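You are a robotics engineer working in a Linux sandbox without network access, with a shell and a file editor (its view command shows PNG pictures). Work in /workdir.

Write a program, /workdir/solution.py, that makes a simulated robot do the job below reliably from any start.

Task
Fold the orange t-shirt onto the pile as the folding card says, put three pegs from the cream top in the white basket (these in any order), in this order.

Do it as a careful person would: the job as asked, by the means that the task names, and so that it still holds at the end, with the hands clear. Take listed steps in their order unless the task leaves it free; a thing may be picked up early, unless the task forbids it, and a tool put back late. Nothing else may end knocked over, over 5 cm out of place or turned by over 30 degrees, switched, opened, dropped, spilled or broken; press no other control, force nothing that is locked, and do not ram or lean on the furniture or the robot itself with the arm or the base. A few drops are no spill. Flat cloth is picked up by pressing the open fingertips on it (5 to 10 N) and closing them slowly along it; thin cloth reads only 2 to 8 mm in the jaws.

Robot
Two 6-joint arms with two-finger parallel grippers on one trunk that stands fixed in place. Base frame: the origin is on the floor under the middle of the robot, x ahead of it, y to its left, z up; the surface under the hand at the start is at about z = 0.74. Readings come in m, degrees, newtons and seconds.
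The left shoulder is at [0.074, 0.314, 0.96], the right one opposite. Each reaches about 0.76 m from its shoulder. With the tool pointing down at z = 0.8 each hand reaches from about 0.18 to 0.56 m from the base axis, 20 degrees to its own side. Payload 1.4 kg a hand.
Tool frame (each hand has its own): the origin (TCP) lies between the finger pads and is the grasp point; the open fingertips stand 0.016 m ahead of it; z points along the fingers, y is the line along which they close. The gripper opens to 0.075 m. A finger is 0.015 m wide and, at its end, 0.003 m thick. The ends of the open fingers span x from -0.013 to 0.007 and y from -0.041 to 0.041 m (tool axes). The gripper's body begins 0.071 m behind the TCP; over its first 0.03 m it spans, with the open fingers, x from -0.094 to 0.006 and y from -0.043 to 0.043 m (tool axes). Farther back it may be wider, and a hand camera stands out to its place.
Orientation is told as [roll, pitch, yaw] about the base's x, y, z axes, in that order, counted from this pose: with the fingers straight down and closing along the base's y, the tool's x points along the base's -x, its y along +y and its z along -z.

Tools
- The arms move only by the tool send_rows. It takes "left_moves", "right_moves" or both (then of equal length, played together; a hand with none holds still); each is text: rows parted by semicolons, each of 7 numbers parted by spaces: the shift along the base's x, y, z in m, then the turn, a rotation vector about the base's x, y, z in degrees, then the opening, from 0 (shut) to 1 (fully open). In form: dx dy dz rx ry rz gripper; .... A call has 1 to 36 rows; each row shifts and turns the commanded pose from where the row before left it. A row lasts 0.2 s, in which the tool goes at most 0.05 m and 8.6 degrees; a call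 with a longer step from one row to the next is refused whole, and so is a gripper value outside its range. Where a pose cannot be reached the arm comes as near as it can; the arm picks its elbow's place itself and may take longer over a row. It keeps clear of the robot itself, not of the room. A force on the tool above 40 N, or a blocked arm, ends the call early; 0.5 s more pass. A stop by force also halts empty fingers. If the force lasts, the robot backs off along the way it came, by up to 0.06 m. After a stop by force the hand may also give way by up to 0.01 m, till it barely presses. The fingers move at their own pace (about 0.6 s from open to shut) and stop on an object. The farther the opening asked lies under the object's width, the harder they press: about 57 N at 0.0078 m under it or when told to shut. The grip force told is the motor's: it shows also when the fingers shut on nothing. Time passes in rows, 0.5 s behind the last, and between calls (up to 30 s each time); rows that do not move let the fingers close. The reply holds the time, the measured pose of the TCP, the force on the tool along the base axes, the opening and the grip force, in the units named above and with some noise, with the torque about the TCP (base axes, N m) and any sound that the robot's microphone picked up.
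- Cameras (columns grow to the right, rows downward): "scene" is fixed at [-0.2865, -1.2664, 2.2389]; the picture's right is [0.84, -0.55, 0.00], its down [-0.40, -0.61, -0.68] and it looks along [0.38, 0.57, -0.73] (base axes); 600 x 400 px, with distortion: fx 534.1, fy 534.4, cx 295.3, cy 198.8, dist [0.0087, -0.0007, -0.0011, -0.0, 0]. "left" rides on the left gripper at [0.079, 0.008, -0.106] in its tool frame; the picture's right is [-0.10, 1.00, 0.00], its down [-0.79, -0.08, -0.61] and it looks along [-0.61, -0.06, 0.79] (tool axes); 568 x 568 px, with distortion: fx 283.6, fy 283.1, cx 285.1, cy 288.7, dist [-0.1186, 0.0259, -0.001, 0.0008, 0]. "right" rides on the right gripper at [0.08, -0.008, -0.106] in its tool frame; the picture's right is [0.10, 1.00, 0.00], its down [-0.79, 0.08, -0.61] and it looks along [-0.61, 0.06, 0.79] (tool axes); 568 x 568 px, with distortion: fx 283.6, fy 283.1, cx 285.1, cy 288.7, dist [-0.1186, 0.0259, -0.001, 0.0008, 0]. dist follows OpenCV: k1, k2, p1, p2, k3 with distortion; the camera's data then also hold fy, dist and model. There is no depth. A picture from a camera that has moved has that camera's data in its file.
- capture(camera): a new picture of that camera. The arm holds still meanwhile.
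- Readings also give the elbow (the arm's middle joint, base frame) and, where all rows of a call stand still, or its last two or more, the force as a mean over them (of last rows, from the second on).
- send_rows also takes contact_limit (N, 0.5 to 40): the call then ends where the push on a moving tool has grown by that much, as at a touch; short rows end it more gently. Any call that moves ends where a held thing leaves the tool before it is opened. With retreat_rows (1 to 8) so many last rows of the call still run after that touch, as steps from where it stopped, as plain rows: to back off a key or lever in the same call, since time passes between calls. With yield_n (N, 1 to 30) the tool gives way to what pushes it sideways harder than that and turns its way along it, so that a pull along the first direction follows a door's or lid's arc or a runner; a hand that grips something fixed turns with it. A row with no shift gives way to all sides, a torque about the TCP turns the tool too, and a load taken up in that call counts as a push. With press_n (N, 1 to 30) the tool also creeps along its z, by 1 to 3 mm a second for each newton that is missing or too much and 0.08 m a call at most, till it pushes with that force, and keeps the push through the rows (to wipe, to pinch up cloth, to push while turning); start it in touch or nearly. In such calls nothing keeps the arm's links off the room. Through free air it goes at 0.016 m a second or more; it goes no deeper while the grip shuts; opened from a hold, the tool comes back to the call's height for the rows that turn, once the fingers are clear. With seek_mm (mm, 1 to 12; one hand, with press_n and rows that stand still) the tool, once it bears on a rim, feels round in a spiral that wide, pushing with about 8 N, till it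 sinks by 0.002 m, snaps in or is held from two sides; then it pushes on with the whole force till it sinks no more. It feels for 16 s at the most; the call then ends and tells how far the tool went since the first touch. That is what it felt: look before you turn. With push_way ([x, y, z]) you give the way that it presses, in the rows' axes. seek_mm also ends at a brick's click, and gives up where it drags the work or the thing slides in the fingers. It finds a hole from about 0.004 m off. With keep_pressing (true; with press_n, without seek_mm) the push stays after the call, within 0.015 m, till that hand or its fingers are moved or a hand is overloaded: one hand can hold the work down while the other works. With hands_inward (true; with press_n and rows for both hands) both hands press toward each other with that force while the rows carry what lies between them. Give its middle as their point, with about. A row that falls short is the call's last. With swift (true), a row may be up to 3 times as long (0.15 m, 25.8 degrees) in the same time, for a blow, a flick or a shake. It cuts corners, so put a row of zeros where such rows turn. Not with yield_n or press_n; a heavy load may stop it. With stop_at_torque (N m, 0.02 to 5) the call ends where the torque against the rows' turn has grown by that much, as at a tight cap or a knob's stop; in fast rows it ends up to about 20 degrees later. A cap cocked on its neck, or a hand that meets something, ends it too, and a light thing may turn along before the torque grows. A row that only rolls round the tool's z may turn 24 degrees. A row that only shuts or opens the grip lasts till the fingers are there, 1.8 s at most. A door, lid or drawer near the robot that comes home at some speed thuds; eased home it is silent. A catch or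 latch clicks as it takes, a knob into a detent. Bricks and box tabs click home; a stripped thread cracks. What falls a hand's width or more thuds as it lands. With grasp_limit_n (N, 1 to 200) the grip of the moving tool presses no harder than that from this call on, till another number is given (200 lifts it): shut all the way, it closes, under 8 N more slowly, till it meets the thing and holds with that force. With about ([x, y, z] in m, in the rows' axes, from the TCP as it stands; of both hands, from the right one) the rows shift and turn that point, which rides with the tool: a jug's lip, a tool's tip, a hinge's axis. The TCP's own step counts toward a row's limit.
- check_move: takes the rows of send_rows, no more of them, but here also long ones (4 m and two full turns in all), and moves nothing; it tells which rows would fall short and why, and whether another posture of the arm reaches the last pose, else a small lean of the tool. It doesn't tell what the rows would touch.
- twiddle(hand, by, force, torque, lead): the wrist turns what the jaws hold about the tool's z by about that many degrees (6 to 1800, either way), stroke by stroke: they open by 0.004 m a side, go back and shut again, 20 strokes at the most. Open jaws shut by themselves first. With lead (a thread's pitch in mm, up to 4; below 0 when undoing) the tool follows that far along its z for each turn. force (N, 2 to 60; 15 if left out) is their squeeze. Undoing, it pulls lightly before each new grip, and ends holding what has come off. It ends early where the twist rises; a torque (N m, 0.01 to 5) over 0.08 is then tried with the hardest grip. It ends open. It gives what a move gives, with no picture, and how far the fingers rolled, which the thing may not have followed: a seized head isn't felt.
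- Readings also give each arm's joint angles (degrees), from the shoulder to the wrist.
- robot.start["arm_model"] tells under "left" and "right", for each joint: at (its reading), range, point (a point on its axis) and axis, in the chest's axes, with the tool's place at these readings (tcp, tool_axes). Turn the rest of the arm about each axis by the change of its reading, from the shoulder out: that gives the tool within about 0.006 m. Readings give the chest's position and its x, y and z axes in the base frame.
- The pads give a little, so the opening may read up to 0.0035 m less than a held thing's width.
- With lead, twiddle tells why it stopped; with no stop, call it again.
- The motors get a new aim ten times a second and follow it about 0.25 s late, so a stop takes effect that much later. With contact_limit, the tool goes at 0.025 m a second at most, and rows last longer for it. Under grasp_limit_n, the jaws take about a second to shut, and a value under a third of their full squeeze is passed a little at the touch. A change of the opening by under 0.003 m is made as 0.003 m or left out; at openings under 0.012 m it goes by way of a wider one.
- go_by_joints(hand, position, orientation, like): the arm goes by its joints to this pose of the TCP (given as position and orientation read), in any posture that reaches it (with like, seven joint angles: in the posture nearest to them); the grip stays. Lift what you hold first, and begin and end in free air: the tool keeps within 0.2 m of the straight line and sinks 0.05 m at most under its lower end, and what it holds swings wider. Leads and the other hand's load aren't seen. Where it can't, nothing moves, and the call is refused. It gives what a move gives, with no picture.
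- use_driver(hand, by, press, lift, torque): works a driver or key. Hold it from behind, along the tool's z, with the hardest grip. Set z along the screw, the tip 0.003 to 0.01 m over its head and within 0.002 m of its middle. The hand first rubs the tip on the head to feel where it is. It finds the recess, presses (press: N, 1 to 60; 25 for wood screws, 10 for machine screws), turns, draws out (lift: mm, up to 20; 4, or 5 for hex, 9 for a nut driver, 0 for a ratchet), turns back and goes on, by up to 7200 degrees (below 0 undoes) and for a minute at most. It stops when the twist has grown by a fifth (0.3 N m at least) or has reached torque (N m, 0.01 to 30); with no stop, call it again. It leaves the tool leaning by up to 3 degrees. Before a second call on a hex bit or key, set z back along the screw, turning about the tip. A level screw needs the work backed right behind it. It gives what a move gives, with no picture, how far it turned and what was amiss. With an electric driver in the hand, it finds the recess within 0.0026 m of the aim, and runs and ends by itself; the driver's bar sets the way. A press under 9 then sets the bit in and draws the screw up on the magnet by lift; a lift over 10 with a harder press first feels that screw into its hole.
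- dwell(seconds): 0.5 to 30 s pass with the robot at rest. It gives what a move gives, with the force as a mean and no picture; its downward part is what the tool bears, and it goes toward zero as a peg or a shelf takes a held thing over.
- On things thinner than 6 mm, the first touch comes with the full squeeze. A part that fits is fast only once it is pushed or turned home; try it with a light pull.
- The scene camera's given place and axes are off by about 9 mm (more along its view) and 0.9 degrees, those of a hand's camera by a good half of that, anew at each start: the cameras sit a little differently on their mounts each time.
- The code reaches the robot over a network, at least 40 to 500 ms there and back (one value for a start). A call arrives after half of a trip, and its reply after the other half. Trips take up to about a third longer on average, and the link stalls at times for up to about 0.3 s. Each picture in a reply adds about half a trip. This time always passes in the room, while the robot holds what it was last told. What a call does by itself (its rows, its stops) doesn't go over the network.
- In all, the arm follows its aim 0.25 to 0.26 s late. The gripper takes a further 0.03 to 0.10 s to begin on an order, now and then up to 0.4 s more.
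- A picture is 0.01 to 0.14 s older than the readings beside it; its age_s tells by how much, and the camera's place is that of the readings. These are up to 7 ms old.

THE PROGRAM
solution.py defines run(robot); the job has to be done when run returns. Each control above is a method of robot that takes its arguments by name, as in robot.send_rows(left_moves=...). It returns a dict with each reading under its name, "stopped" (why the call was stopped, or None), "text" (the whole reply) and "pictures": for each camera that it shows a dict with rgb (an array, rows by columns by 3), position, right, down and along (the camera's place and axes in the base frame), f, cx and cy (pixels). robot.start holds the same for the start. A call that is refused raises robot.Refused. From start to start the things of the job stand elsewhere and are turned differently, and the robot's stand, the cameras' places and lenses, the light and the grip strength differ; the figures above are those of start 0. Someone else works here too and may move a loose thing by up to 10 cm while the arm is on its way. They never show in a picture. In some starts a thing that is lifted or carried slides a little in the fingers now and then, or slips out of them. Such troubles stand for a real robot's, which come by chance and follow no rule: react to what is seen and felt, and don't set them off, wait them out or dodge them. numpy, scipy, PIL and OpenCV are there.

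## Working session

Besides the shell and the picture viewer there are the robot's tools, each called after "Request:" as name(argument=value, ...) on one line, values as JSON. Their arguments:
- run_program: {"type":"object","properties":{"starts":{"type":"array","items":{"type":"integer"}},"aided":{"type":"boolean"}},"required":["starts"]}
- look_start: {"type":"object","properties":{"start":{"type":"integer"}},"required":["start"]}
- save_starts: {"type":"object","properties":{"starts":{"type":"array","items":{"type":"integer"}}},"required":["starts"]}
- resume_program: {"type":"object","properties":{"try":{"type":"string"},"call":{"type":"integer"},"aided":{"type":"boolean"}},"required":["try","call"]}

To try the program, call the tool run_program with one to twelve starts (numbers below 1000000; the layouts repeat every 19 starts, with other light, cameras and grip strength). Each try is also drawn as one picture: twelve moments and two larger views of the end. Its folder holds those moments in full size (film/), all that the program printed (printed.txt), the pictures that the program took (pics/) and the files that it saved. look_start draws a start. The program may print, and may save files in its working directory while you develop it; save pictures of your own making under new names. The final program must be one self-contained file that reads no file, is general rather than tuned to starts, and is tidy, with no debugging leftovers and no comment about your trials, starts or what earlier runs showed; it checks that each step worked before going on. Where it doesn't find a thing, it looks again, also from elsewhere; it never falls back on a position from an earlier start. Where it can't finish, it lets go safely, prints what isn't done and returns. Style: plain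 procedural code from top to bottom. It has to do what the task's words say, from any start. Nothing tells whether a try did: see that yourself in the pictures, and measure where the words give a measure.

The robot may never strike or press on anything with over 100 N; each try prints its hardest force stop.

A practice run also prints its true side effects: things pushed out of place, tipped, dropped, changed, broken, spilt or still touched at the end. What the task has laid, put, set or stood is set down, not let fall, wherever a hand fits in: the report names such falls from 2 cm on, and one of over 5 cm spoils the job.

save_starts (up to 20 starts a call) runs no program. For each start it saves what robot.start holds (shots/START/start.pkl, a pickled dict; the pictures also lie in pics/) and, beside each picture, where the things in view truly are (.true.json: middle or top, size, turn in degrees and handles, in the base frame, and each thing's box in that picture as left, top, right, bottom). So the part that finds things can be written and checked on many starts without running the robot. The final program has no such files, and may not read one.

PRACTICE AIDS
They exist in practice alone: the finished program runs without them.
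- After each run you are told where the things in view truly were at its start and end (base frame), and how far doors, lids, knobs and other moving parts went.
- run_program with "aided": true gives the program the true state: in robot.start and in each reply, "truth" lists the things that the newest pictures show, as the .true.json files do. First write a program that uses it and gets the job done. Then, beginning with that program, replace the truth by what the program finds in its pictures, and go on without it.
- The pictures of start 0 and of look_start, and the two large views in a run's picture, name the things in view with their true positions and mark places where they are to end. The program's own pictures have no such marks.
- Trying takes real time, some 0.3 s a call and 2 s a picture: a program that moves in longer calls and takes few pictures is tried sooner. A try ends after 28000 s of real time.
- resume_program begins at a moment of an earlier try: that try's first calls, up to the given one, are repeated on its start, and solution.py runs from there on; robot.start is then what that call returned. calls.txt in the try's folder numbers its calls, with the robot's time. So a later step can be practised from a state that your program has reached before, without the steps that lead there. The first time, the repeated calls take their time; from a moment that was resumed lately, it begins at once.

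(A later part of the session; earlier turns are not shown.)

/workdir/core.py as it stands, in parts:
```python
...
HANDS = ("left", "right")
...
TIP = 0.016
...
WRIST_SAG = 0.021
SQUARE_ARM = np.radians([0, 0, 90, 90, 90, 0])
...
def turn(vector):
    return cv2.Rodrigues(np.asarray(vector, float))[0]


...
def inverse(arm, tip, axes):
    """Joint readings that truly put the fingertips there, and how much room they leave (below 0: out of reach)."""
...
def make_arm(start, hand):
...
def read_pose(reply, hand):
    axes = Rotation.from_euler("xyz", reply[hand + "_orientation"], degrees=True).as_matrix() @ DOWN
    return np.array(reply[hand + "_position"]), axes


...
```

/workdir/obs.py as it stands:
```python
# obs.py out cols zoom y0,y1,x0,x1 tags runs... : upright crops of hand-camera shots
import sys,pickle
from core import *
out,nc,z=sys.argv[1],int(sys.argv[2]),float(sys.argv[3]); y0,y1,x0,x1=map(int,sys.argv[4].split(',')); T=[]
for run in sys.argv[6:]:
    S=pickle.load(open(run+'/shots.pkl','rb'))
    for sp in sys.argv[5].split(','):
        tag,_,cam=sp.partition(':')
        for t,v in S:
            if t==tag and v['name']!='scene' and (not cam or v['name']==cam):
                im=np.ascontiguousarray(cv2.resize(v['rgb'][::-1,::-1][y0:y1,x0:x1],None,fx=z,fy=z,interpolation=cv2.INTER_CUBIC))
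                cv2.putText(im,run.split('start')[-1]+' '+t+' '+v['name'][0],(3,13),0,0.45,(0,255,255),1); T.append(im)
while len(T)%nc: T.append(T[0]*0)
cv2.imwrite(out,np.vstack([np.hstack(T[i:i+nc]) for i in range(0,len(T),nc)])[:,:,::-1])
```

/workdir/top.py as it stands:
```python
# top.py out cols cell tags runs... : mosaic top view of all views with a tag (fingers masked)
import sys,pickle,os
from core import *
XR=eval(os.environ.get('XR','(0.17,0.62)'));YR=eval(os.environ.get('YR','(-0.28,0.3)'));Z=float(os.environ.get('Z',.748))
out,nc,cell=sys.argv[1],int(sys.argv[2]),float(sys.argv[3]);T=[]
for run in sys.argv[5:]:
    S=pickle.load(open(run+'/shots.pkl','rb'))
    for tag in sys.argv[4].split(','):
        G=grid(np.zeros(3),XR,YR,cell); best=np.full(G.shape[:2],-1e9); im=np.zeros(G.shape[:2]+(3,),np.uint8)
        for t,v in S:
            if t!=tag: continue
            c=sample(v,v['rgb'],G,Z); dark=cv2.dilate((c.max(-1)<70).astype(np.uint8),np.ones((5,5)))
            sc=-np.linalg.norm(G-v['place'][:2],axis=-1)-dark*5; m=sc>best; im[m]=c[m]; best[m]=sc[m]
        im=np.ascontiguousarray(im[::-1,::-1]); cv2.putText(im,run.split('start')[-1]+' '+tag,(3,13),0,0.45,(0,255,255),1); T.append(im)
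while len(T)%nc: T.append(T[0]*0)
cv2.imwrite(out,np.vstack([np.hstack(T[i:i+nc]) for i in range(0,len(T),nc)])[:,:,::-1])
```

View /workdir/v/a.png

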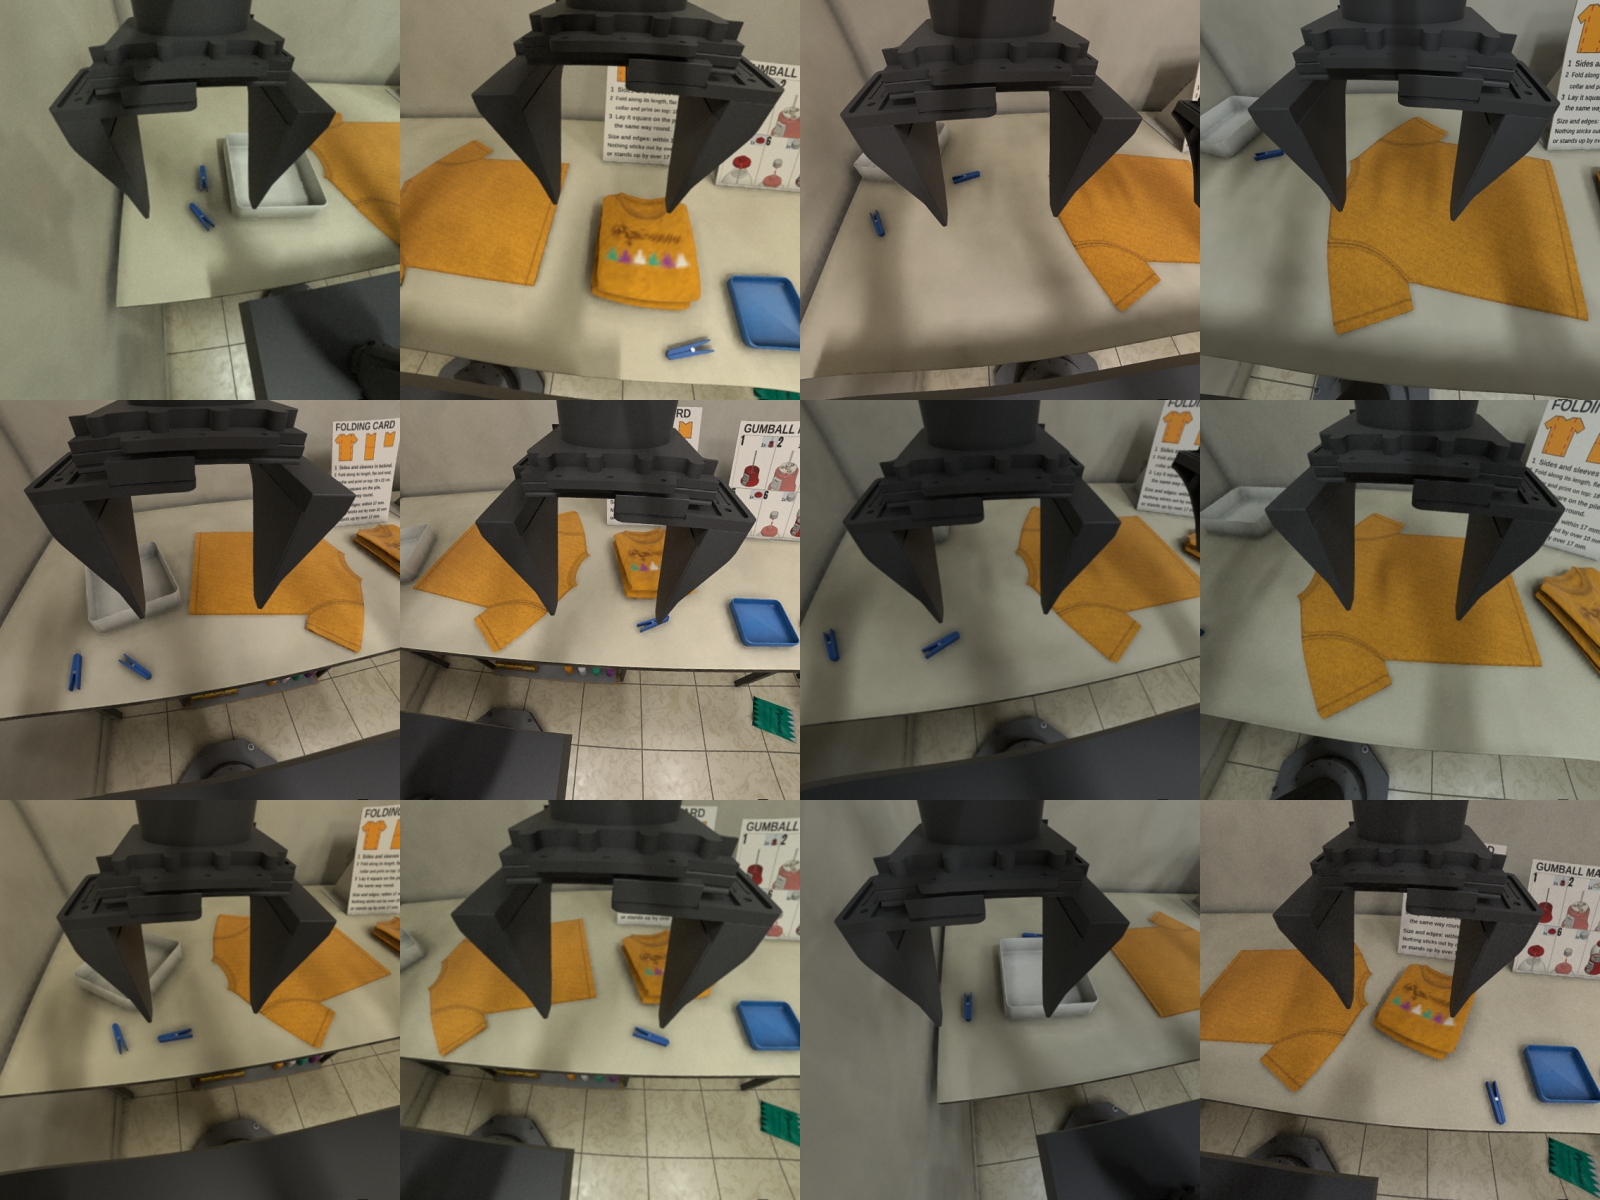

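View /workdir/v/lay.png

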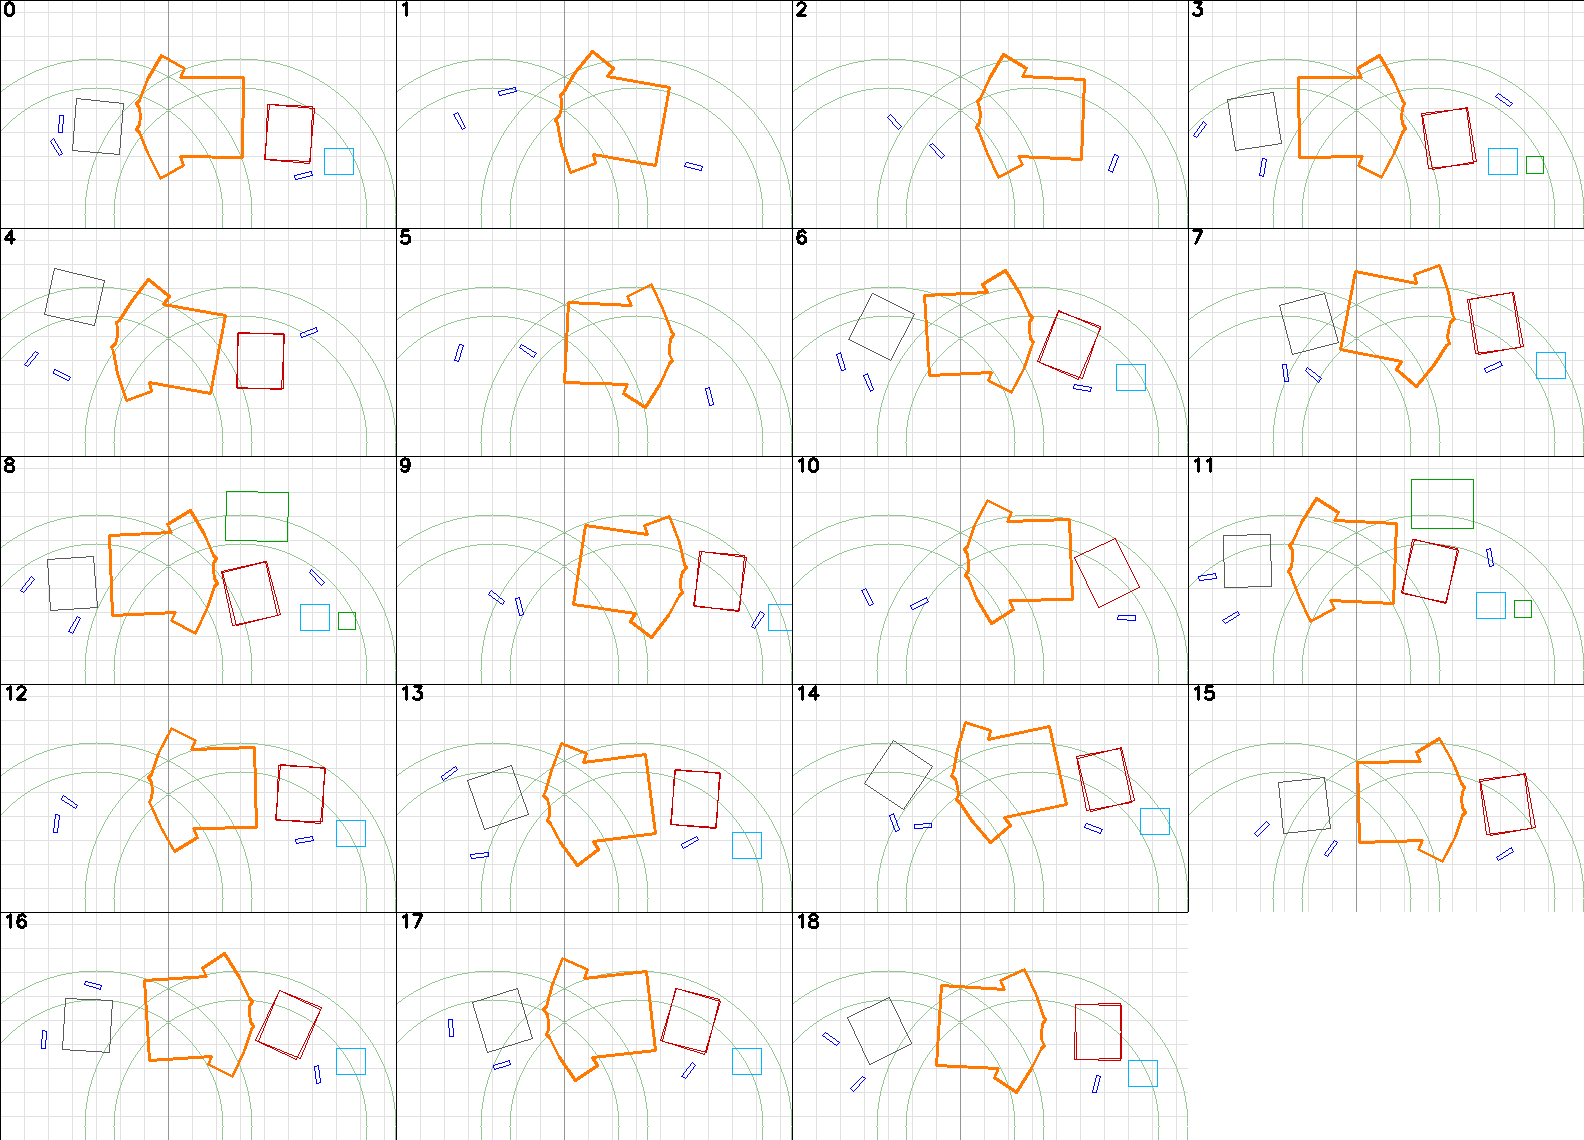

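```bash
cd /workdir && python3 - <<'E'
import pickle
S=pickle.load(open('runs/015_start113/shots.pkl','rb')); print([(t,v['name']) for t,v in S])
E
cat runs/015_start113/say.txt | cut -c1-170 | tail -32; python3 obs.py v/a.png 4 1.0 150,568,90,490 pick1:right,pick2:right,lay0:right,lay1:right,lay0:left,lay1:left,lay2,lay3,done,laid,patted runs/015_start113; sed -n 1,50p e6.py
```

```text
[('packet', 'right'), ('pick0', 'left'), ('pick1', 'left'), ('pick1', 'right'), ('pick2', 'left'), ('pick2', 'right'), ('lay0', 'left'), ('lay0', 'right'), ('lay1', 'left'), ('lay1', 'right'), ('lay2', 'left'), ('lay3', 'left'), ('done', 'right'), ('done', 'right'), ('done', 'right'), ('doneside', 'left')]
variant {'k': 0.7, 'last': 0.015, 'twist': 0, 'sweep': 0, 'along': 0, 'edge': [0.115, -0.092], 'open': 0.04, 'lift': 0.05}
  #1 send_rows [] t=125.0 wall=5 stop=None | l [0.459, 0.0741, 0.8918] F[4.8, -3.5, 0.4] w0.0751 0.2
  #2 send_rows [] t=126.6 wall=7 stop=None | r [0.4681, -0.095, 0.9965] F[-2.6, -1.3, -1.7] w0.0749 0.0
PACKET [ 2.1217 -1.5869 -1.1702] 142
tow pinch 0.04 -0.3947049371224405
  #4 send_rows [] t=129.0 wall=17 stop=None | r [0.5473, -0.2176, 0.7753] F[-3.1, -0.3, 1.4] w0.0396 0.0
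above r [-5.4 10.3  8.9] rot [-0.5 -0.6 -1.4]
  #5 send_rows [] t=130.0 wall=34 stop=None | r [0.5516, -0.2246, 0.7706] F[-9.4, -0.9, 0.3] w0.0396 0.3
  #6 send_rows [] t=131.2 wall=57 stop=None | r [0.5531, -0.224, 0.7618] F[-6.2, -0.8, 9.5] w0.0394 0.0
bear {'right': -0.5}
down r [ 0.2  4.7 -4.9] rot [-1.6  0.  -1.9]
  #7 send_rows [] t=133.4 wall=102 stop=None | r [0.5588, -0.2197, 0.762] F[1.5, -0.2, 10.2] w0.0052 55.9
pinched {'right': 0.0052} r [ 6.   8.8 -5. ] rot [-3.1 -0.4 -2. ]
  #9 send_rows [] t=136.4 wall=155 stop=None | r [0.4494, -0.3782, 0.8316] F[6.2, -1.5, -1.1] w0.0052 56.1
  #12 send_rows [] t=138.3 wall=190 stop=None | r [0.4227, -0.4599, 0.8334] F[-1.7, 0.4, -1.1] w0.0052 56.1
  #15 send_rows [] t=140.2 wall=226 stop=None | r [0.4276, -0.5525, 0.8458] F[-5.2, 3.7, -1.1] w0.0052 56.1
  #18 send_rows [] t=142.1 wall=264 stop=None | r [0.4385, -0.6475, 0.8442] F[2.5, -0.9, 0.3] w0.005 56.0
  #21 send_rows [] t=144.0 wall=305 stop=None | r [0.4409, -0.6526, 0.813] F[-4.1, 5.0, 2.6] w0.005 55.9
  #22 send_rows [] t=144.8 wall=325 stop=None | r [0.4599, -0.6798, 0.823] F[-3.6, 5.3, 6.4] w0.005 56.3
laid r [12.8 -8.2 18.7] rot [ 0.9 -2.3 -1.2]
  #24 send_rows [] t=146.8 wall=367 stop=None | r [0.4319, -0.6814, 0.8306] F[6.5, -5.1, -0.4] w0.0416 0.0
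  #26 send_rows [] t=148.5 wall=381 stop=None | r [0.4097, -0.5853, 0.964] F[4.2, -2.7, 1.4] w0.0751 0.0
  #28 send_rows [] t=150.1 wall=385 stop=None | r [0.3983, -0.5942, 0.9604] F[5.1, -4.1, 1.4] w0.0751 0.1
  #30 send_rows [] t=152.1 wall=389 stop=None | r [0.4079, -0.5716, 0.9586] F[3.3, -3.3, 2.7] w0.0751 0.0
DONE done (0.042, 0.012)

HALF_WIDTH = 0.092


def clip_outline(outline, side, limit):
    """The outline with what lies beyond v = side * limit folded away."""
    points = []
    for a, b in zip(outline, np.roll(outline, -1, 0)):
        da, db = side * a[1] - limit, side * b[1] - limit
        if da <= 0:
            points.append(a)
        if da * db < 0:
            points.append(a + (b - a) * da / (da - db))
    return np.array(points)


def sides_within(outline, side, limit):
    return np.minimum(side * outline[:, 1], side * np.roll(outline, -1, 0)[:, 1]) < limit - 1e-6


def fold_flap(job, shirt, side, outline, var, tag):
    hem, sleeve = ("right", "left") if np.sin(shirt[2]) > 0 else ("left", "right")
    flip = np.array([1, side])
    op, d0 = var["op"], var["d0"]
    seam, cuff = np.array([0.479, -0.878]), np.array([-0.878, -0.479])
    plan = {hem: (np.array([0.013, 0.1665]), np.array([0, -1.0]), d0)}
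    if var["sleeve"] == "A" or tag == "far":
        plan[sleeve] = (np.array([0.3407, 0.2561]) + 0.013 * seam, cuff, d0)
    else:
        plan[sleeve] = (np.array([0.3407, 0.2561]) + 0.012 * cuff, seam, d0 + 0.002)
    grasps, held, twist = {}, {}, {}
    for hand, (edge, inward, d) in plan.items():
        xy = to_world(shirt, (edge + inward * (d + op / 2)) * flip)
        across = shirt[2] + bearing(inward * flip)
        grasps[hand] = (xy, level_pinch(job, hand, at(xy, CLOTH), across + np.pi / 2), op)
        held[hand] = edge + inward * (d + op)
        if hand == sleeve:
            held[hand] = edge + inward * (d + (op / 2 if inward is cuff else op))
        twist[hand] = wrap(-2 * bearing(inward * flip), np.pi) * var["twist"]
    pinch(job, grasps)
    snap(job, tag + "0", *HANDS)
    start = {hand: to_frame(shirt, true_pose(job, hand)[0]) * flip for hand in HANDS}
    say("held", held, "start", start)

    def pose(hand, t, shirt):
        share = t / np.pi
        r = (start[hand][1] - HALF_WIDTH) * (1 - share) + (held[hand][1] - HALF_WIDTH - 0.004) * share
        uv = np.array([start[hand][0], HALF_WIDTH + r * np.cos(t)])
        tip = at(to_world(shirt, uv * flip), CLOTH + 0.007 + (var["k"] * r + 0.005) * np.sin(t))
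        flat = tool_axes(bearing(grasps[hand][1][:, 1]) - np.pi / 2)
```

View /workdir/v/a.png

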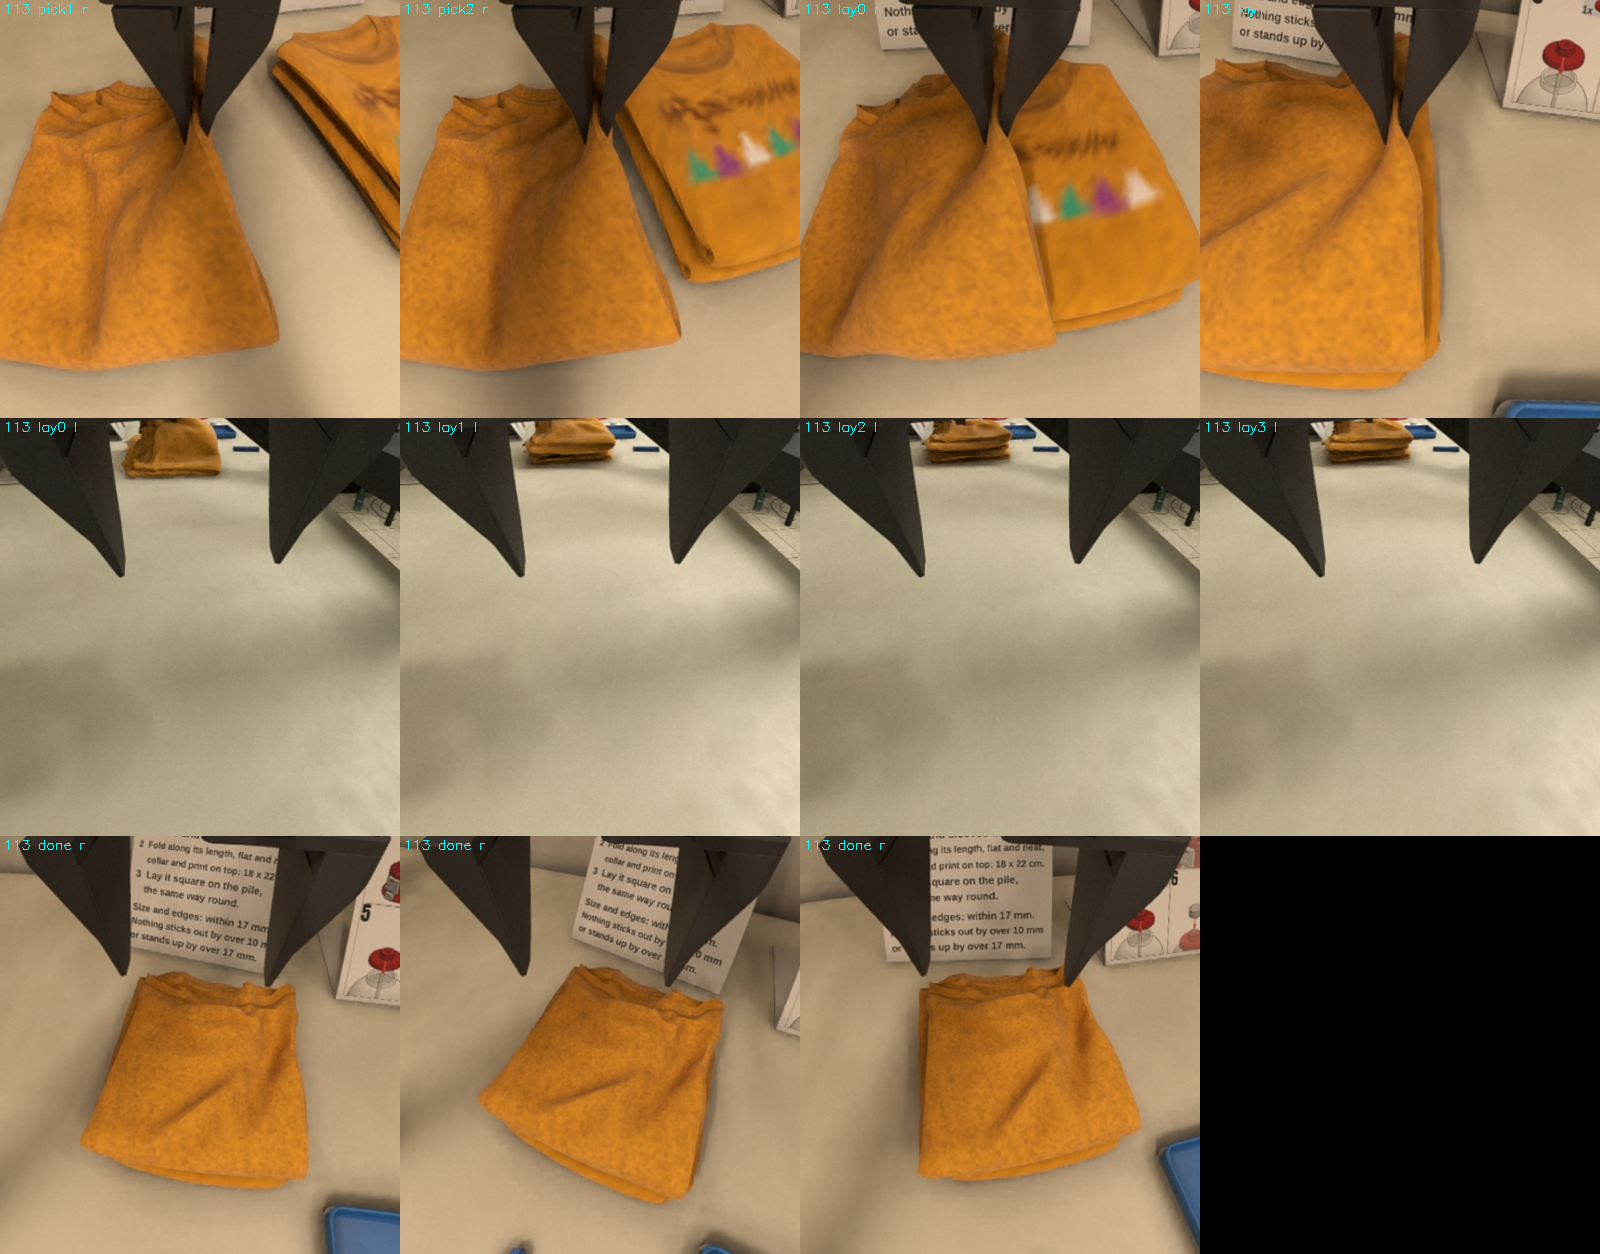

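```bash
cd /workdir && cat > fric.py <<'E'
import pickle,glob,sys
from core import *
from scipy.optimize import minimize
np.set_printoptions(precision=2,suppress=True,linewidth=200)
def ik(a,p,ax):
    q,room=inverse(a,p+TIP*ax[:,2],ax); q[3]-=WRIST_SAG*np.sin(np.sum((q-SQUARE_ARM)[1:4])); return q
for f in sorted(glob.glob('runs/01[37]_*/log.pkl'))[::2]:
    L=pickle.load(open(f,'rb')); st=L[0][2]
    for h in HANDS:
        arm=make_arm(st,h); p,a=arm['command']; seq=[]
        for n,kw,r in L[1:]:
            if n!='send_rows': continue
            if 'press_n' in kw or r['stopped'] or 'approached' in r['text']: break
            if h+'_moves' not in kw: continue
            Q=[]
            for row in kw[h+'_moves'].split(';'):
                row=np.array(row.split(),float); p=p+row[:3]; a=turn(np.radians(row[3:6]))@a; Q.append(ik(arm,p,a))
            mp,ma=read_pose(r,h)
            seq.append((np.array(Q),ik(arm,mp,ma),(mp+TIP*ma[:,2])[2]>0.775 and p[2]>.775))
        out=[]
        for j in range(6):
            best=None
            for d in np.radians(np.arange(0,3,.1)):
                s=seq[0][0][0,j]; e=[];g=[]
                for Q,q,free in seq:
                    for c in Q[:,j]: s=min(max(s,c-d),c+d)
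                    if free: e.append(q[j]-s); g.append(q[j]-Q[-1,j])
                e=np.array(e)
                if best is None or e.std()<best[0]: best=(e.std(),d,e.mean(),np.std(g))
            out.append('%4.1f %+4.1f (%.2f>%.2f)'%tuple(np.degrees([best[1],best[2],best[3],best[0]])))
        print(f[5:17],h[0],len(e),' | '.join(out))
E
python3 fric.py
```

```text
013_start113 l 11  0.2 -0.0 (0.23>0.12) |  0.8 +0.2 (0.71>0.35) |  0.4 +0.3 (0.50>0.46) |  1.0 +0.1 (0.64>0.36) |  0.4 +0.1 (0.44>0.32) |  0.8 -0.1 (0.77>0.25)
013_start113 r 11  0.2 -0.1 (0.35>0.28) |  1.0 +0.0 (0.82>0.29) |  0.8 +0.0 (0.67>0.23) |  0.8 -0.2 (0.87>0.48) |  0.4 +0.1 (0.44>0.24) |  0.7 -0.2 (0.73>0.31)
013_start19/ l 11  0.1 +0.1 (0.14>0.09) |  1.0 +0.1 (0.92>0.20) |  0.6 +0.6 (0.56>0.33) |  0.5 -0.6 (0.63>0.46) |  0.6 +0.2 (0.47>0.18) |  0.7 -0.1 (0.67>0.23)
013_start19/ r 10  0.3 +0.1 (0.38>0.17) |  0.9 +0.1 (0.74>0.29) |  0.7 -0.0 (0.59>0.23) |  0.8 -0.2 (0.80>0.41) |  0.4 +0.0 (0.40>0.28) |  1.1 +0.2 (0.76>0.21)
013_start41/ l 10  0.3 +0.1 (0.36>0.21) |  0.9 +0.2 (0.72>0.33) |  0.8 -0.1 (0.60>0.36) |  1.1 +0.1 (1.07>0.52) |  0.8 +0.2 (0.61>0.24) |  1.0 +0.1 (0.71>0.21)
013_start41/ r 12  0.2 +0.0 (0.21>0.17) |  0.6 +0.0 (0.70>0.53) |  0.6 +0.1 (0.58>0.48) |  0.7 +0.0 (0.65>0.52) |  0.3 +0.0 (0.40>0.32) |  1.0 -0.1 (0.86>0.19)
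017_start132 l 17  0.2 +0.1 (0.26>0.20) |  1.0 +0.4 (0.97>0.45) |  0.6 +0.0 (0.61>0.47) |  0.7 -0.1 (0.67>0.56) |  0.5 +0.2 (0.57>0.34) |  1.2 +0.3 (1.09>0.59)
017_start132 r 29  0.1 +0.2 (0.27>0.25) |  1.7 -0.4 (1.47>0.98) |  0.8 +0.5 (1.32>1.13) |  1.3 -0.0 (1.48>0.91) |  0.5 +0.2 (0.54>0.33) |  0.9 +0.4 (0.93>0.42)
017_start34/ l 7  0.3 +0.1 (0.31>0.10) |  1.3 +0.3 (1.05>0.22) |  0.6 +0.4 (0.66>0.35) |  0.4 -0.2 (0.42>0.14) |  0.7 -0.0 (0.67>0.17) |  1.1 +0.1 (0.79>0.20)
017_start34/ r 9  0.2 +0.1 (0.29>0.18) |  0.9 +0.1 (0.77>0.23) |  0.6 +0.1 (0.46>0.17) |  0.9 -0.1 (1.03>0.56) |  0.4 +0.1 (0.44>0.27) |  0.7 -0.0 (0.69>0.30)
017_start38/ l 19  0.1 +0.2 (0.24>0.21) |  1.4 -0.6 (1.46>0.70) |  0.8 +0.4 (1.32>1.21) |  1.0 -0.2 (1.15>0.94) |  0.6 +0.1 (0.64>0.24) |  0.7 -0.0 (0.93>0.62)
017_start38/ r 24  0.2 +0.2 (0.38>0.30) |  1.1 +0.1 (1.21>0.60) |  0.3 +0.2 (0.77>0.72) |  0.9 +0.2 (0.96>0.81) |  0.4 +0.1 (0.45>0.28) |  0.7 +0.0 (0.75>0.32)
```

```bash
cd /workdir && tail -12 runs/017_start36/say.txt | cut -c1-260; grep -l "stop=[a-zA-Z]*[^e] " runs/01*/say.txt | head -0; grep -h "stop=" runs/01*/say.txt | grep -v "stop=None" | cut -c1-260; cat t5.py | head -40; python3 - <<'E'
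import pickle
L=pickle.load(open('/workdir/runs/017_start36/log.pkl','rb'))
seen=set()
for a,b,c in L:
    for t in c.get('truth',[]):
        k=t['name']
        if k not in seen or (k=='peg' and 0): seen.add(k); print({a:b for a,b in t.items() if a not in('box','corners','own_corners')})
for i,(a,b,c) in enumerate(L):
    if c.get('stopped'): print(i,b,c['text'])
E
```

```text
  #88 send_rows [] t=168.6 wall=1342 stop=None | r [0.5058, -0.4514, 0.8529] F[-6.5, 2.3, -0.8] w0.0035 53.2
  #90 send_rows [] t=170.8 wall=1378 stop=None | r [0.4879, -0.5589, 0.8574] F[-7.4, 3.6, -1.3] w0.0035 52.9
  #92 send_rows [] t=173.6 wall=1417 stop=None | r [0.4766, -0.6207, 0.8153] F[7.0, -3.4, 5.1] w0.0035 53.3
laid r [3.3 8.9 8. ] rot [-0.8  0.6  0.6]
  #94 send_rows [] t=175.0 wall=1433 stop=None | r [0.4761, -0.6217, 0.8148] F[2.9, -0.3, 6.0] w0.0035 53.0
laid r [2.4 7.6 7.5] rot [-1.1  0.4  0.5]
  #96 send_rows [] t=177.3 wall=1456 stop=None | r [0.4759, -0.6541, 0.8679] F[-15.7, 12.7, -3.6] w0.0416 0.0
  #97 send_rows [] t=178.4 wall=1464 stop=stopped in row 2 (right hand): the force on the tool passed its limit at 40 N (the readings are from after the stop); the commanded pose is now the measured one | r [0.4709, -0.649, 0.8464] F[-10.1, 9.7, -1.9] w0.0586 
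  #99 send_rows [] t=180.6 wall=1481 stop=None | r [0.4759, -0.5553, 0.966] F[7.3, -5.0, 1.7] w0.0746 0.0
  #101 send_rows [] t=183.0 wall=1486 stop=None | r [0.4722, -0.5317, 0.9633] F[5.4, -4.0, 1.3] w0.0746 0.0
DONE done (0.035, 0.002)
PILE MOVED [-1.0256 -3.9935  0.    ]
  #60 send_rows [] t=100.5 wall=732 stop=stopped in row 22 (left hand): the arm was blocked (arm near the other arm); the commanded pose is now the measured one | l [0.5316, -0.0481, 0.766] F[1.1, 0.7, 1.6] w0.0072 0.0 | r [0.3209, -0.0919, 0.76] F[0.5, 1.6, 0
  #64 send_rows [] t=114.9 wall=883 stop=stopped in row 3 (left hand): the arm was blocked (arm near the other arm); the commanded pose is now the measured one | l [0.4861, -0.0355, 0.7747] F[-6.0, 4.6, 0.7] w0.0078 7.9 | r [0.308, -0.0775, 0.7621] F[-1.6, -1.
  #65 send_rows [] t=115.7 wall=892 stop=stopped in row 1 (left hand): the arm was blocked (arm near the other arm); the commanded pose is now the measured one | l [0.4849, -0.0351, 0.7756] F[1.6, -1.0, -1.0] w0.0078 7.5 | r [0.3075, -0.0777, 0.7623] F[0.1, -0
  #66 send_rows [] t=116.5 wall=899 stop=stopped in row 1 (left hand): the arm was blocked (arm near the other arm); the commanded pose is now the measured one | l [0.4847, -0.0351, 0.7757] F[-1.7, 1.3, -0.1] w0.0078 7.4 | r [0.3075, -0.0776, 0.7623] F[-0.1, 0
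  #68 send_rows [] t=118.5 wall=916 stop=stopped in row 6 (right hand): the arm was blocked (arm near the other arm); the commanded pose is now the measured one | l [0.493, -0.0318, 0.774] F[4.5, -4.2, -2.4] w0.0226 0.1 | r [0.3155, -0.0758, 0.7635] F[2.4, 0.6
  #69 send_rows [] t=119.4 wall=924 stop=stopped in row 2 (left hand): the arm was blocked (arm near the other arm); the commanded pose is now the measured one | l [0.4929, -0.0321, 0.7728] F[-0.6, 1.2, -0.7] w0.0226 0.0 | r [0.3157, -0.0761, 0.7635] F[1.9, -0
  #70 send_rows [] t=120.8 wall=934 stop=stopped in row 4 (left hand): the arm was blocked (arm near the other arm); the commanded pose is now the measured one | l [0.4956, -0.0281, 0.7714] F[4.6, -2.1, 1.9] w0.0226 0.0 | r [0.3178, -0.0761, 0.7633] F[2.2, 1.4
  #60 send_rows [] t=115.8 wall=762 stop=stopped in row 3 (right hand): the force on the tool passed its limit at 40 N (the readings are from after the stop); the commanded pose is now the measured one | l [0.3058, 0.0094, 0.762] F[-0.2, 1.4, 3.8] w0.0359 0.1 
  #97 send_rows [] t=178.4 wall=1464 stop=stopped in row 2 (right hand): the force on the tool passed its limit at 40 N (the readings are from after the stop); the commanded pose is now the measured one | r [0.4709, -0.649, 0.8464] F[-10.1, 9.7, -1.9] w0.0586 
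import pickle,os,sys
exec(open('core.py').read()+open('cloth.py').read()+open('fold.py').read()+open('half.py').read())
from lay import things,tframe
say=lambda *a:None
def bones(arm,tip,axes):
    tcp,tool,P,D=true_forward(arm,inverse(arm,tip,axes)[0])
    w=tcp-0.166*tool[:,2]
    chain=[P[2],P[3],w,tcp-0.08*tool[:,2]]
    return np.vstack([np.linspace(a,b,6) for a,b in zip(chain,chain[1:])]+[tcp+tool@[0.06,0,-0.106],tcp+tool@[-0.06,0,-0.09]])
def arm_gap(job,poses):
    a,b=(bones(job[h],*poses[h]) for h in HANDS)
    return np.linalg.norm(a[:,None]-b,axis=-1).min()
for rev in (0,1):
  for n in range(19):
    class R: start=pickle.load(open(f'shots/{n}/start.pkl','rb'))
    job=begin(R); shirt=[tframe(t) for t in things(n) if 'own_corners' in t][0]
    job['first']=shirt; job['edge']=to_world(shirt,OUTLINE)[:,0].min()-0.02
    home=to_world(shirt,MIDDLE)
    strip=frame_at(np.array([max(job['edge']+.092,.31)+.01,home[1]]),np.sign(np.sin(shirt[2]))*np.pi/2+rev*np.pi)
    goal=folding_place(job)
    near,far=("right","left") if np.sin(strip[2])>0 else ("left","right")
    swing=wrap(goal[2]-strip[2]); F=frames_between(strip,goal,lambda s:np.sin(s*np.pi/2)); out=[]
    for (un,uf,v,lean) in ((.09,.33,.06,.3),(.1,.34,.06,.35),(.11,.34,.06,.4),(.12,.36,.06,.3),(.09,.35,.065,.25)):
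        spots={near:[un,SIDE[near]*v],far:[uf,SIDE[far]*v]}
        yaws={h:np.mean([bearing(to_world(f,spots[h])-job[h]['base']) for f in (strip,goal)])-swing/2 for h in HANDS}
        g=1;short=0
        for f in F[::2]+F[-1:]:
            P={}
            for h in HANDS:
                xy=to_world(f,spots[h]); o=np.array([0,-SIDE[h],0.])*(h==near)
                P[h]=within_reach(job,h,at(xy,CLOTH),turn(lean*np.cross(o,UP))@tool_axes(yaws[h]+f[2]-strip[2]),.8); short=max(short,np.linalg.norm(P[h][0][:2]-xy))
            g=min(g,arm_gap(job,P))
        out.append(f"{g:.3f}/{short*1000:3.0f}")
    print(rev,n,np.round(goal,2),round(np.degrees(swing)),*out)
{'name': 'orange t-shirt', 'centre': [0.514, -0.129, 0.742], 'top_z': 0.748, 'lies_open': 1.0, 'neck': [0.493, 0.072, 0.742]}
{'name': 'peg', 'centre': [0.29, -0.518, 0.746], 'size': [0.072, 0.017, 0.012], 'yaw': 142.0, 'tilt': 0, 'foot_top_z': [0.74, 0.752]}
{'name': 'white basket', 'top': [0.5, 0.258, 0.744], 'size': [0.18, 0.2], 'yaw': -73.0}
{'name': 'folded orange t-shirt', 'centre': [0.499, -0.527, 0.771], 'size': [0.189, 0.229, 0.021], 'yaw': -104.0, 'tilt': 0, 'foot_top_z': [0.761, 0.782]}
{'name': 'blue scrap tray', 'centre': [0.33, -0.76, 0.751], 'size': [0.12, 0.11, 0.022], 'yaw': -90.0, 'tilt': 0, 'foot_top_z': [0.74, 0.762]}
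{'name': 'folding card', 'centre': [0.798, -0.538, 0.881], 'size': [0.26, 0.203, 0.283], 'yaw': -97.0, 'tilt': 0, 'foot_top_z': [0.74, 1.023]}
{'name': 'green kit board', 'centre': [0.631, -0.145, 0.46], 'size': [0.64, 0.6, 0.176], 'yaw': -90.0, 'tilt': 0, 'foot_top_z': [0.372, 0.548]}
{'name': 'new wheel', 'centre': [0.315, -0.895, 0.75], 'size': [0.07, 0.07, 0.02], 'yaw': -90.0, 'tilt': 0, 'foot_top_z': [0.74, 0.76]}
{'name': 'gumball machine leaflet', 'centre': [0.728, -0.965, 0.873], 'size': [0.42, 0.193, 0.265], 'yaw': -90.0, 'tilt': 0, 'foot_top_z': [0.74, 1.005]}
97 {'right_moves': '0.00134 0.02750 0.02793 0.66078 -1.00508 0.17436 0.66250; -0.00027 0.02892 0.02739 0.68057 -1.01034 0.17381 0.77500; -0.00042 0.02914 0.02738 0.70261 -1.01451 0.17307 0.88750; -0.00053 0.02931 0.02738 0.72692 -1.01710 0.17208 1.00000; 0.00000 0.00000 0.00000 0.00000 0.00000 0.00000 1.00000'} t: 178.4
left_position: [0.4267, 0.1009, 0.9393]
left_orientation: [0.2, -15.3, -84.6]
left_force: [0.3, 0.4, 0.3]
left_moment: [-0.01, 0.01, -0.04]
left_width: 0.0749
left_gripper_force: 0.0
left_joint angles: [28.3, 30.1, 0.0, 74.6, 66.5, 77.4, -55.3]
left_elbow: [0.194, 0.228, 1.1879]
right_position: [0.4709, -0.649, 0.8464]
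right_orientation: [-7.3, -13.2, -9.9]
right_force: [-10.1, 9.7, -1.9]
right_moment: [0.04, 0.04, -0.02]
right_width: 0.0586
right_gripper_force: 0.2
right_joint angles: [-38.1, 67.1, 0.0, 30.7, 67.1, 90.3, -27.4]
right_elbow: [0.267, -0.4621, 1.063]
right joints allow a turn about the tool's z of: [20.0, -90.0]
chest position: [-0.0001, 0.0, 0.9599]
chest axes: [[1.0, 0.0, 0.0], [0.0, 1.0, 0.0], [0.0, 0.0, 1.0]]
stops so far: 1, the hardest at 40 N
stopped in row 2 (right hand): the force on the tool passed its limit at 40 N (the readings are from after the stop); the commanded pose is now the measured one
```

```bash
cd /workdir && python3 - <<'E'
import pickle
for run in ('015_start113','017_start132'):
    L=pickle.load(open(f'/workdir/runs/{run}/log.pkl','rb'))
    for a,b,c in L[::-1]:
        T=[t for t in c.get('truth',[]) if 'shirt' in t['name']]
        if len(T)>1:
            for t in T: print(t)
            break
E
cat runs/017_start132/printed.txt | head; grep -h -A1 "^above" runs/017_*/say.txt | head -0; for f in runs/017_*/say.txt; do grep -m1 "^down" $f | cut -c1-150; done; sed -n 50,116p e6.py | grep -n "close\|squeeze" ; grep -n "def squeeze" -A14 runs/013_start113/solution.py
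```

```text
{'name': 'orange t-shirt', 'centre': [0.439, -0.583, 0.794], 'corners': [[0.347, -0.672, 0.79], [0.537, -0.666, 0.811], [0.54, -0.484, 0.79], [0.345, -0.489, 0.8]], 'top_z': 0.824, 'own_corners': [[0.534, -0.614, 0.807], [0.542, -0.53, 0.797], [0.472, -0.616, 0.792], [0.448, -0.587, 0.793]], 'lies_open': 0.27, 'neck': [0.55, -0.59, 0.785]}
{'name': 'folded orange t-shirt', 'centre': [0.457, -0.591, 0.771], 'size': [0.189, 0.229, 0.021], 'yaw': -86.0, 'tilt': 0, 'foot_top_z': [0.761, 0.782]}
{'name': 'folded orange t-shirt', 'centre': [0.457, -0.584, 0.75], 'size': [0.189, 0.229, 0.021], 'yaw': -89.0, 'tilt': 0, 'foot_top_z': [0.738, 0.762]}
{'name': 'orange t-shirt', 'centre': [0.436, -0.585, 0.795], 'corners': [[0.381, -0.686, 0.805], [0.533, -0.701, 0.773], [0.556, -0.503, 0.79], [0.341, -0.503, 0.785]], 'top_z': 0.851, 'own_corners': [[0.554, -0.536, 0.799], [0.541, -0.656, 0.799], [0.464, -0.559, 0.787], [0.443, -0.57, 0.791]], 'lies_open': 0.29, 'neck': [0.532, -0.567, 0.79]}
{'name': 'folded orange t-shirt', 'centre': [0.454, -0.586, 0.771], 'size': [0.189, 0.229, 0.021], 'yaw': -87.0, 'tilt': 0, 'foot_top_z': [0.761, 0.782]}
{'name': 'folded orange t-shirt', 'centre': [0.452, -0.577, 0.75], 'size': [0.189, 0.229, 0.021], 'yaw': -90.0, 'tilt': 0, 'foot_top_z': [0.738, 0.762]}
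down l [ 3.2 -3.8 -7.9] rot [ 1.3 -0.5 -0.5] r [  3.7   0.8 -12. ] rot [-0.2 -0.8  0.7]
down l [ 2.6 -1.6 -0.8] rot [ 0.7 -0.6 -0.6] r [ 5.5  3.1 -9.5] rot [-0.7 -0.5  1.1]
down l [ 4.2 -9.  -6.3] rot [ 1.8 -1.2 -0.3] r [ 5.5 -1.  -5.6] rot [-0.2 -1.   0.5]
down l [  3.9   1.2 -21. ] rot [ 0.4 -0.9 -0.5] r [ 4.7 -0.1 -9.6] rot [-0.3 -1.   0.9]
down l [  0.3   0.1 -10.2] rot [ 0.5 -0.1 -0.5] r [ 2.1  0.8 -3.6] rot [-0.2 -0.2  0.4]
down l [ 4.7 -3.2 -3.6] rot [ 0.9 -0.6 -0.5] r [  4.6   3.4 -12.9] rot [-0.6 -0.4  0.7]
506:def squeeze(job, hands):
507-    """Shuts the fingers slowly."""
508-    job["reply"] = job["robot"].send_rows(**{hand + "_moves": row_text(
509-        [[0, 0, 0, 0, 0, 0, job[hand]["grip"] * share] for share in (0.75, 0.5, 0.28, 0)]) for hand in hands})
510-    for hand in hands:
511-        job[hand]["grip"] = 0.0
512-    return {hand: job["reply"][hand + "_width"] for hand in hands}
513-
514-
515-def carry(job, paths):
516-    """As play, but goes on from where a passing stop has left the hands."""
517-    for _ in range(3):
518-        if play(job, paths):
519-            return True
520-        if not job["reply"]["stopped"]:
```

```bash
cd /workdir && python3 - <<'E'
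import pickle,numpy as np
L=pickle.load(open(f'/workdir/runs/017_start60/log.pkl','rb'))
for i in (13,14,15,16,17,18,59,60,74,84):
    for t in L[i][2].get('truth',[]):
        if t['name']=='orange t-shirt': print(i,{k:v for k,v in t.items() if k not in('name','box')})
E
XR="(0.35,0.75)" YR="(-0.15,0.25)" Z=0.752 python3 top.py v/a.png 2 0.0006 packet runs/017_start60
```

```text
13 {'centre': [0.465, 0.008, 0.742], 'corners': [[0.214, -0.109, 0.743], [0.719, -0.103, 0.743], [0.629, 0.242, 0.742], [0.296, 0.238, 0.742]], 'top_z': 0.748, 'own_corners': [[0.296, 0.238, 0.742], [0.629, 0.242, 0.742], [0.719, -0.103, 0.743], [0.214, -0.109, 0.743]], 'lies_open': 1.0, 'neck': [0.468, -0.194, 0.742]}
14 {'centre': [0.465, 0.008, 0.742], 'corners': [[0.214, -0.109, 0.743], [0.719, -0.103, 0.743], [0.629, 0.242, 0.742], [0.296, 0.238, 0.742]], 'top_z': 0.748, 'own_corners': [[0.296, 0.238, 0.742], [0.629, 0.242, 0.742], [0.719, -0.103, 0.743], [0.214, -0.109, 0.743]], 'lies_open': 1.0, 'neck': [0.468, -0.194, 0.742]}
15 {'centre': [0.465, 0.008, 0.742], 'corners': [[0.214, -0.109, 0.743], [0.719, -0.103, 0.743], [0.629, 0.242, 0.742], [0.296, 0.238, 0.742]], 'top_z': 0.748, 'own_corners': [[0.296, 0.238, 0.742], [0.629, 0.242, 0.742], [0.719, -0.103, 0.743], [0.214, -0.109, 0.743]], 'lies_open': 1.0, 'neck': [0.468, -0.194, 0.742]}
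16 {'centre': [0.465, 0.008, 0.742], 'corners': [[0.214, -0.109, 0.743], [0.719, -0.103, 0.743], [0.629, 0.242, 0.742], [0.296, 0.238, 0.742]], 'top_z': 0.748, 'own_corners': [[0.296, 0.238, 0.742], [0.629, 0.242, 0.742], [0.719, -0.103, 0.743], [0.214, -0.109, 0.743]], 'lies_open': 1.0, 'neck': [0.468, -0.194, 0.742]}
17 {'centre': [0.465, 0.008, 0.742], 'corners': [[0.214, -0.109, 0.743], [0.719, -0.103, 0.743], [0.629, 0.242, 0.742], [0.296, 0.238, 0.742]], 'top_z': 0.748, 'own_corners': [[0.296, 0.238, 0.742], [0.629, 0.242, 0.742], [0.719, -0.103, 0.743], [0.214, -0.109, 0.743]], 'lies_open': 1.0, 'neck': [0.468, -0.194, 0.742]}
18 {'centre': [0.465, 0.008, 0.742], 'corners': [[0.214, -0.109, 0.743], [0.719, -0.103, 0.743], [0.629, 0.242, 0.742], [0.296, 0.238, 0.742]], 'top_z': 0.747, 'own_corners': [[0.296, 0.238, 0.742], [0.629, 0.242, 0.742], [0.719, -0.103, 0.743], [0.214, -0.109, 0.743]], 'lies_open': 1.0, 'neck': [0.468, -0.194, 0.742]}
59 {'centre': [0.431, 0.024, 0.747], 'corners': [[0.248, -0.083, 0.747], [0.667, -0.037, 0.754], [0.652, 0.118, 0.743], [0.237, 0.108, 0.747]], 'top_z': 0.776, 'own_corners': [[0.651, 0.06, 0.754], [0.657, 0.003, 0.757], [0.325, 0.047, 0.759], [0.326, 0.006, 0.758]], 'lies_open': 0.52, 'neck': [0.233, 0.007, 0.742]}
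60 {'centre': [0.431, 0.024, 0.747], 'corners': [[0.248, -0.083, 0.747], [0.667, -0.037, 0.754], [0.652, 0.118, 0.743], [0.237, 0.108, 0.747]], 'top_z': 0.776, 'own_corners': [[0.651, 0.06, 0.754], [0.657, 0.003, 0.757], [0.325, 0.047, 0.759], [0.326, 0.006, 0.758]], 'lies_open': 0.52, 'neck': [0.233, 0.007, 0.742]}
74 {'centre': [0.585, 0.035, 0.752], 'corners': [[0.493, -0.069, 0.746], [0.71, -0.039, 0.751], [0.691, 0.135, 0.75], [0.481, 0.12, 0.764]], 'top_z': 0.778, 'own_corners': [[0.652, 0.072, 0.75], [0.662, -0.002, 0.749], [0.612, 0.068, 0.756], [0.621, 0.026, 0.749]], 'lies_open': 0.3, 'neck': [0.707, 0.049, 0.742]}
84 {'centre': [0.333, -0.137, 0.752], 'corners': [[0.429, -0.247, 0.75], [0.462, -0.073, 0.75], [0.259, -0.025, 0.764], [0.214, -0.209, 0.756]], 'top_z': 0.778, 'own_corners': [[0.408, -0.119, 0.75], [0.394, -0.198, 0.75], [0.368, -0.113, 0.756], [0.364, -0.157, 0.749]], 'lies_open': 0.3, 'neck': [0.452, -0.161, 0.742]}
```

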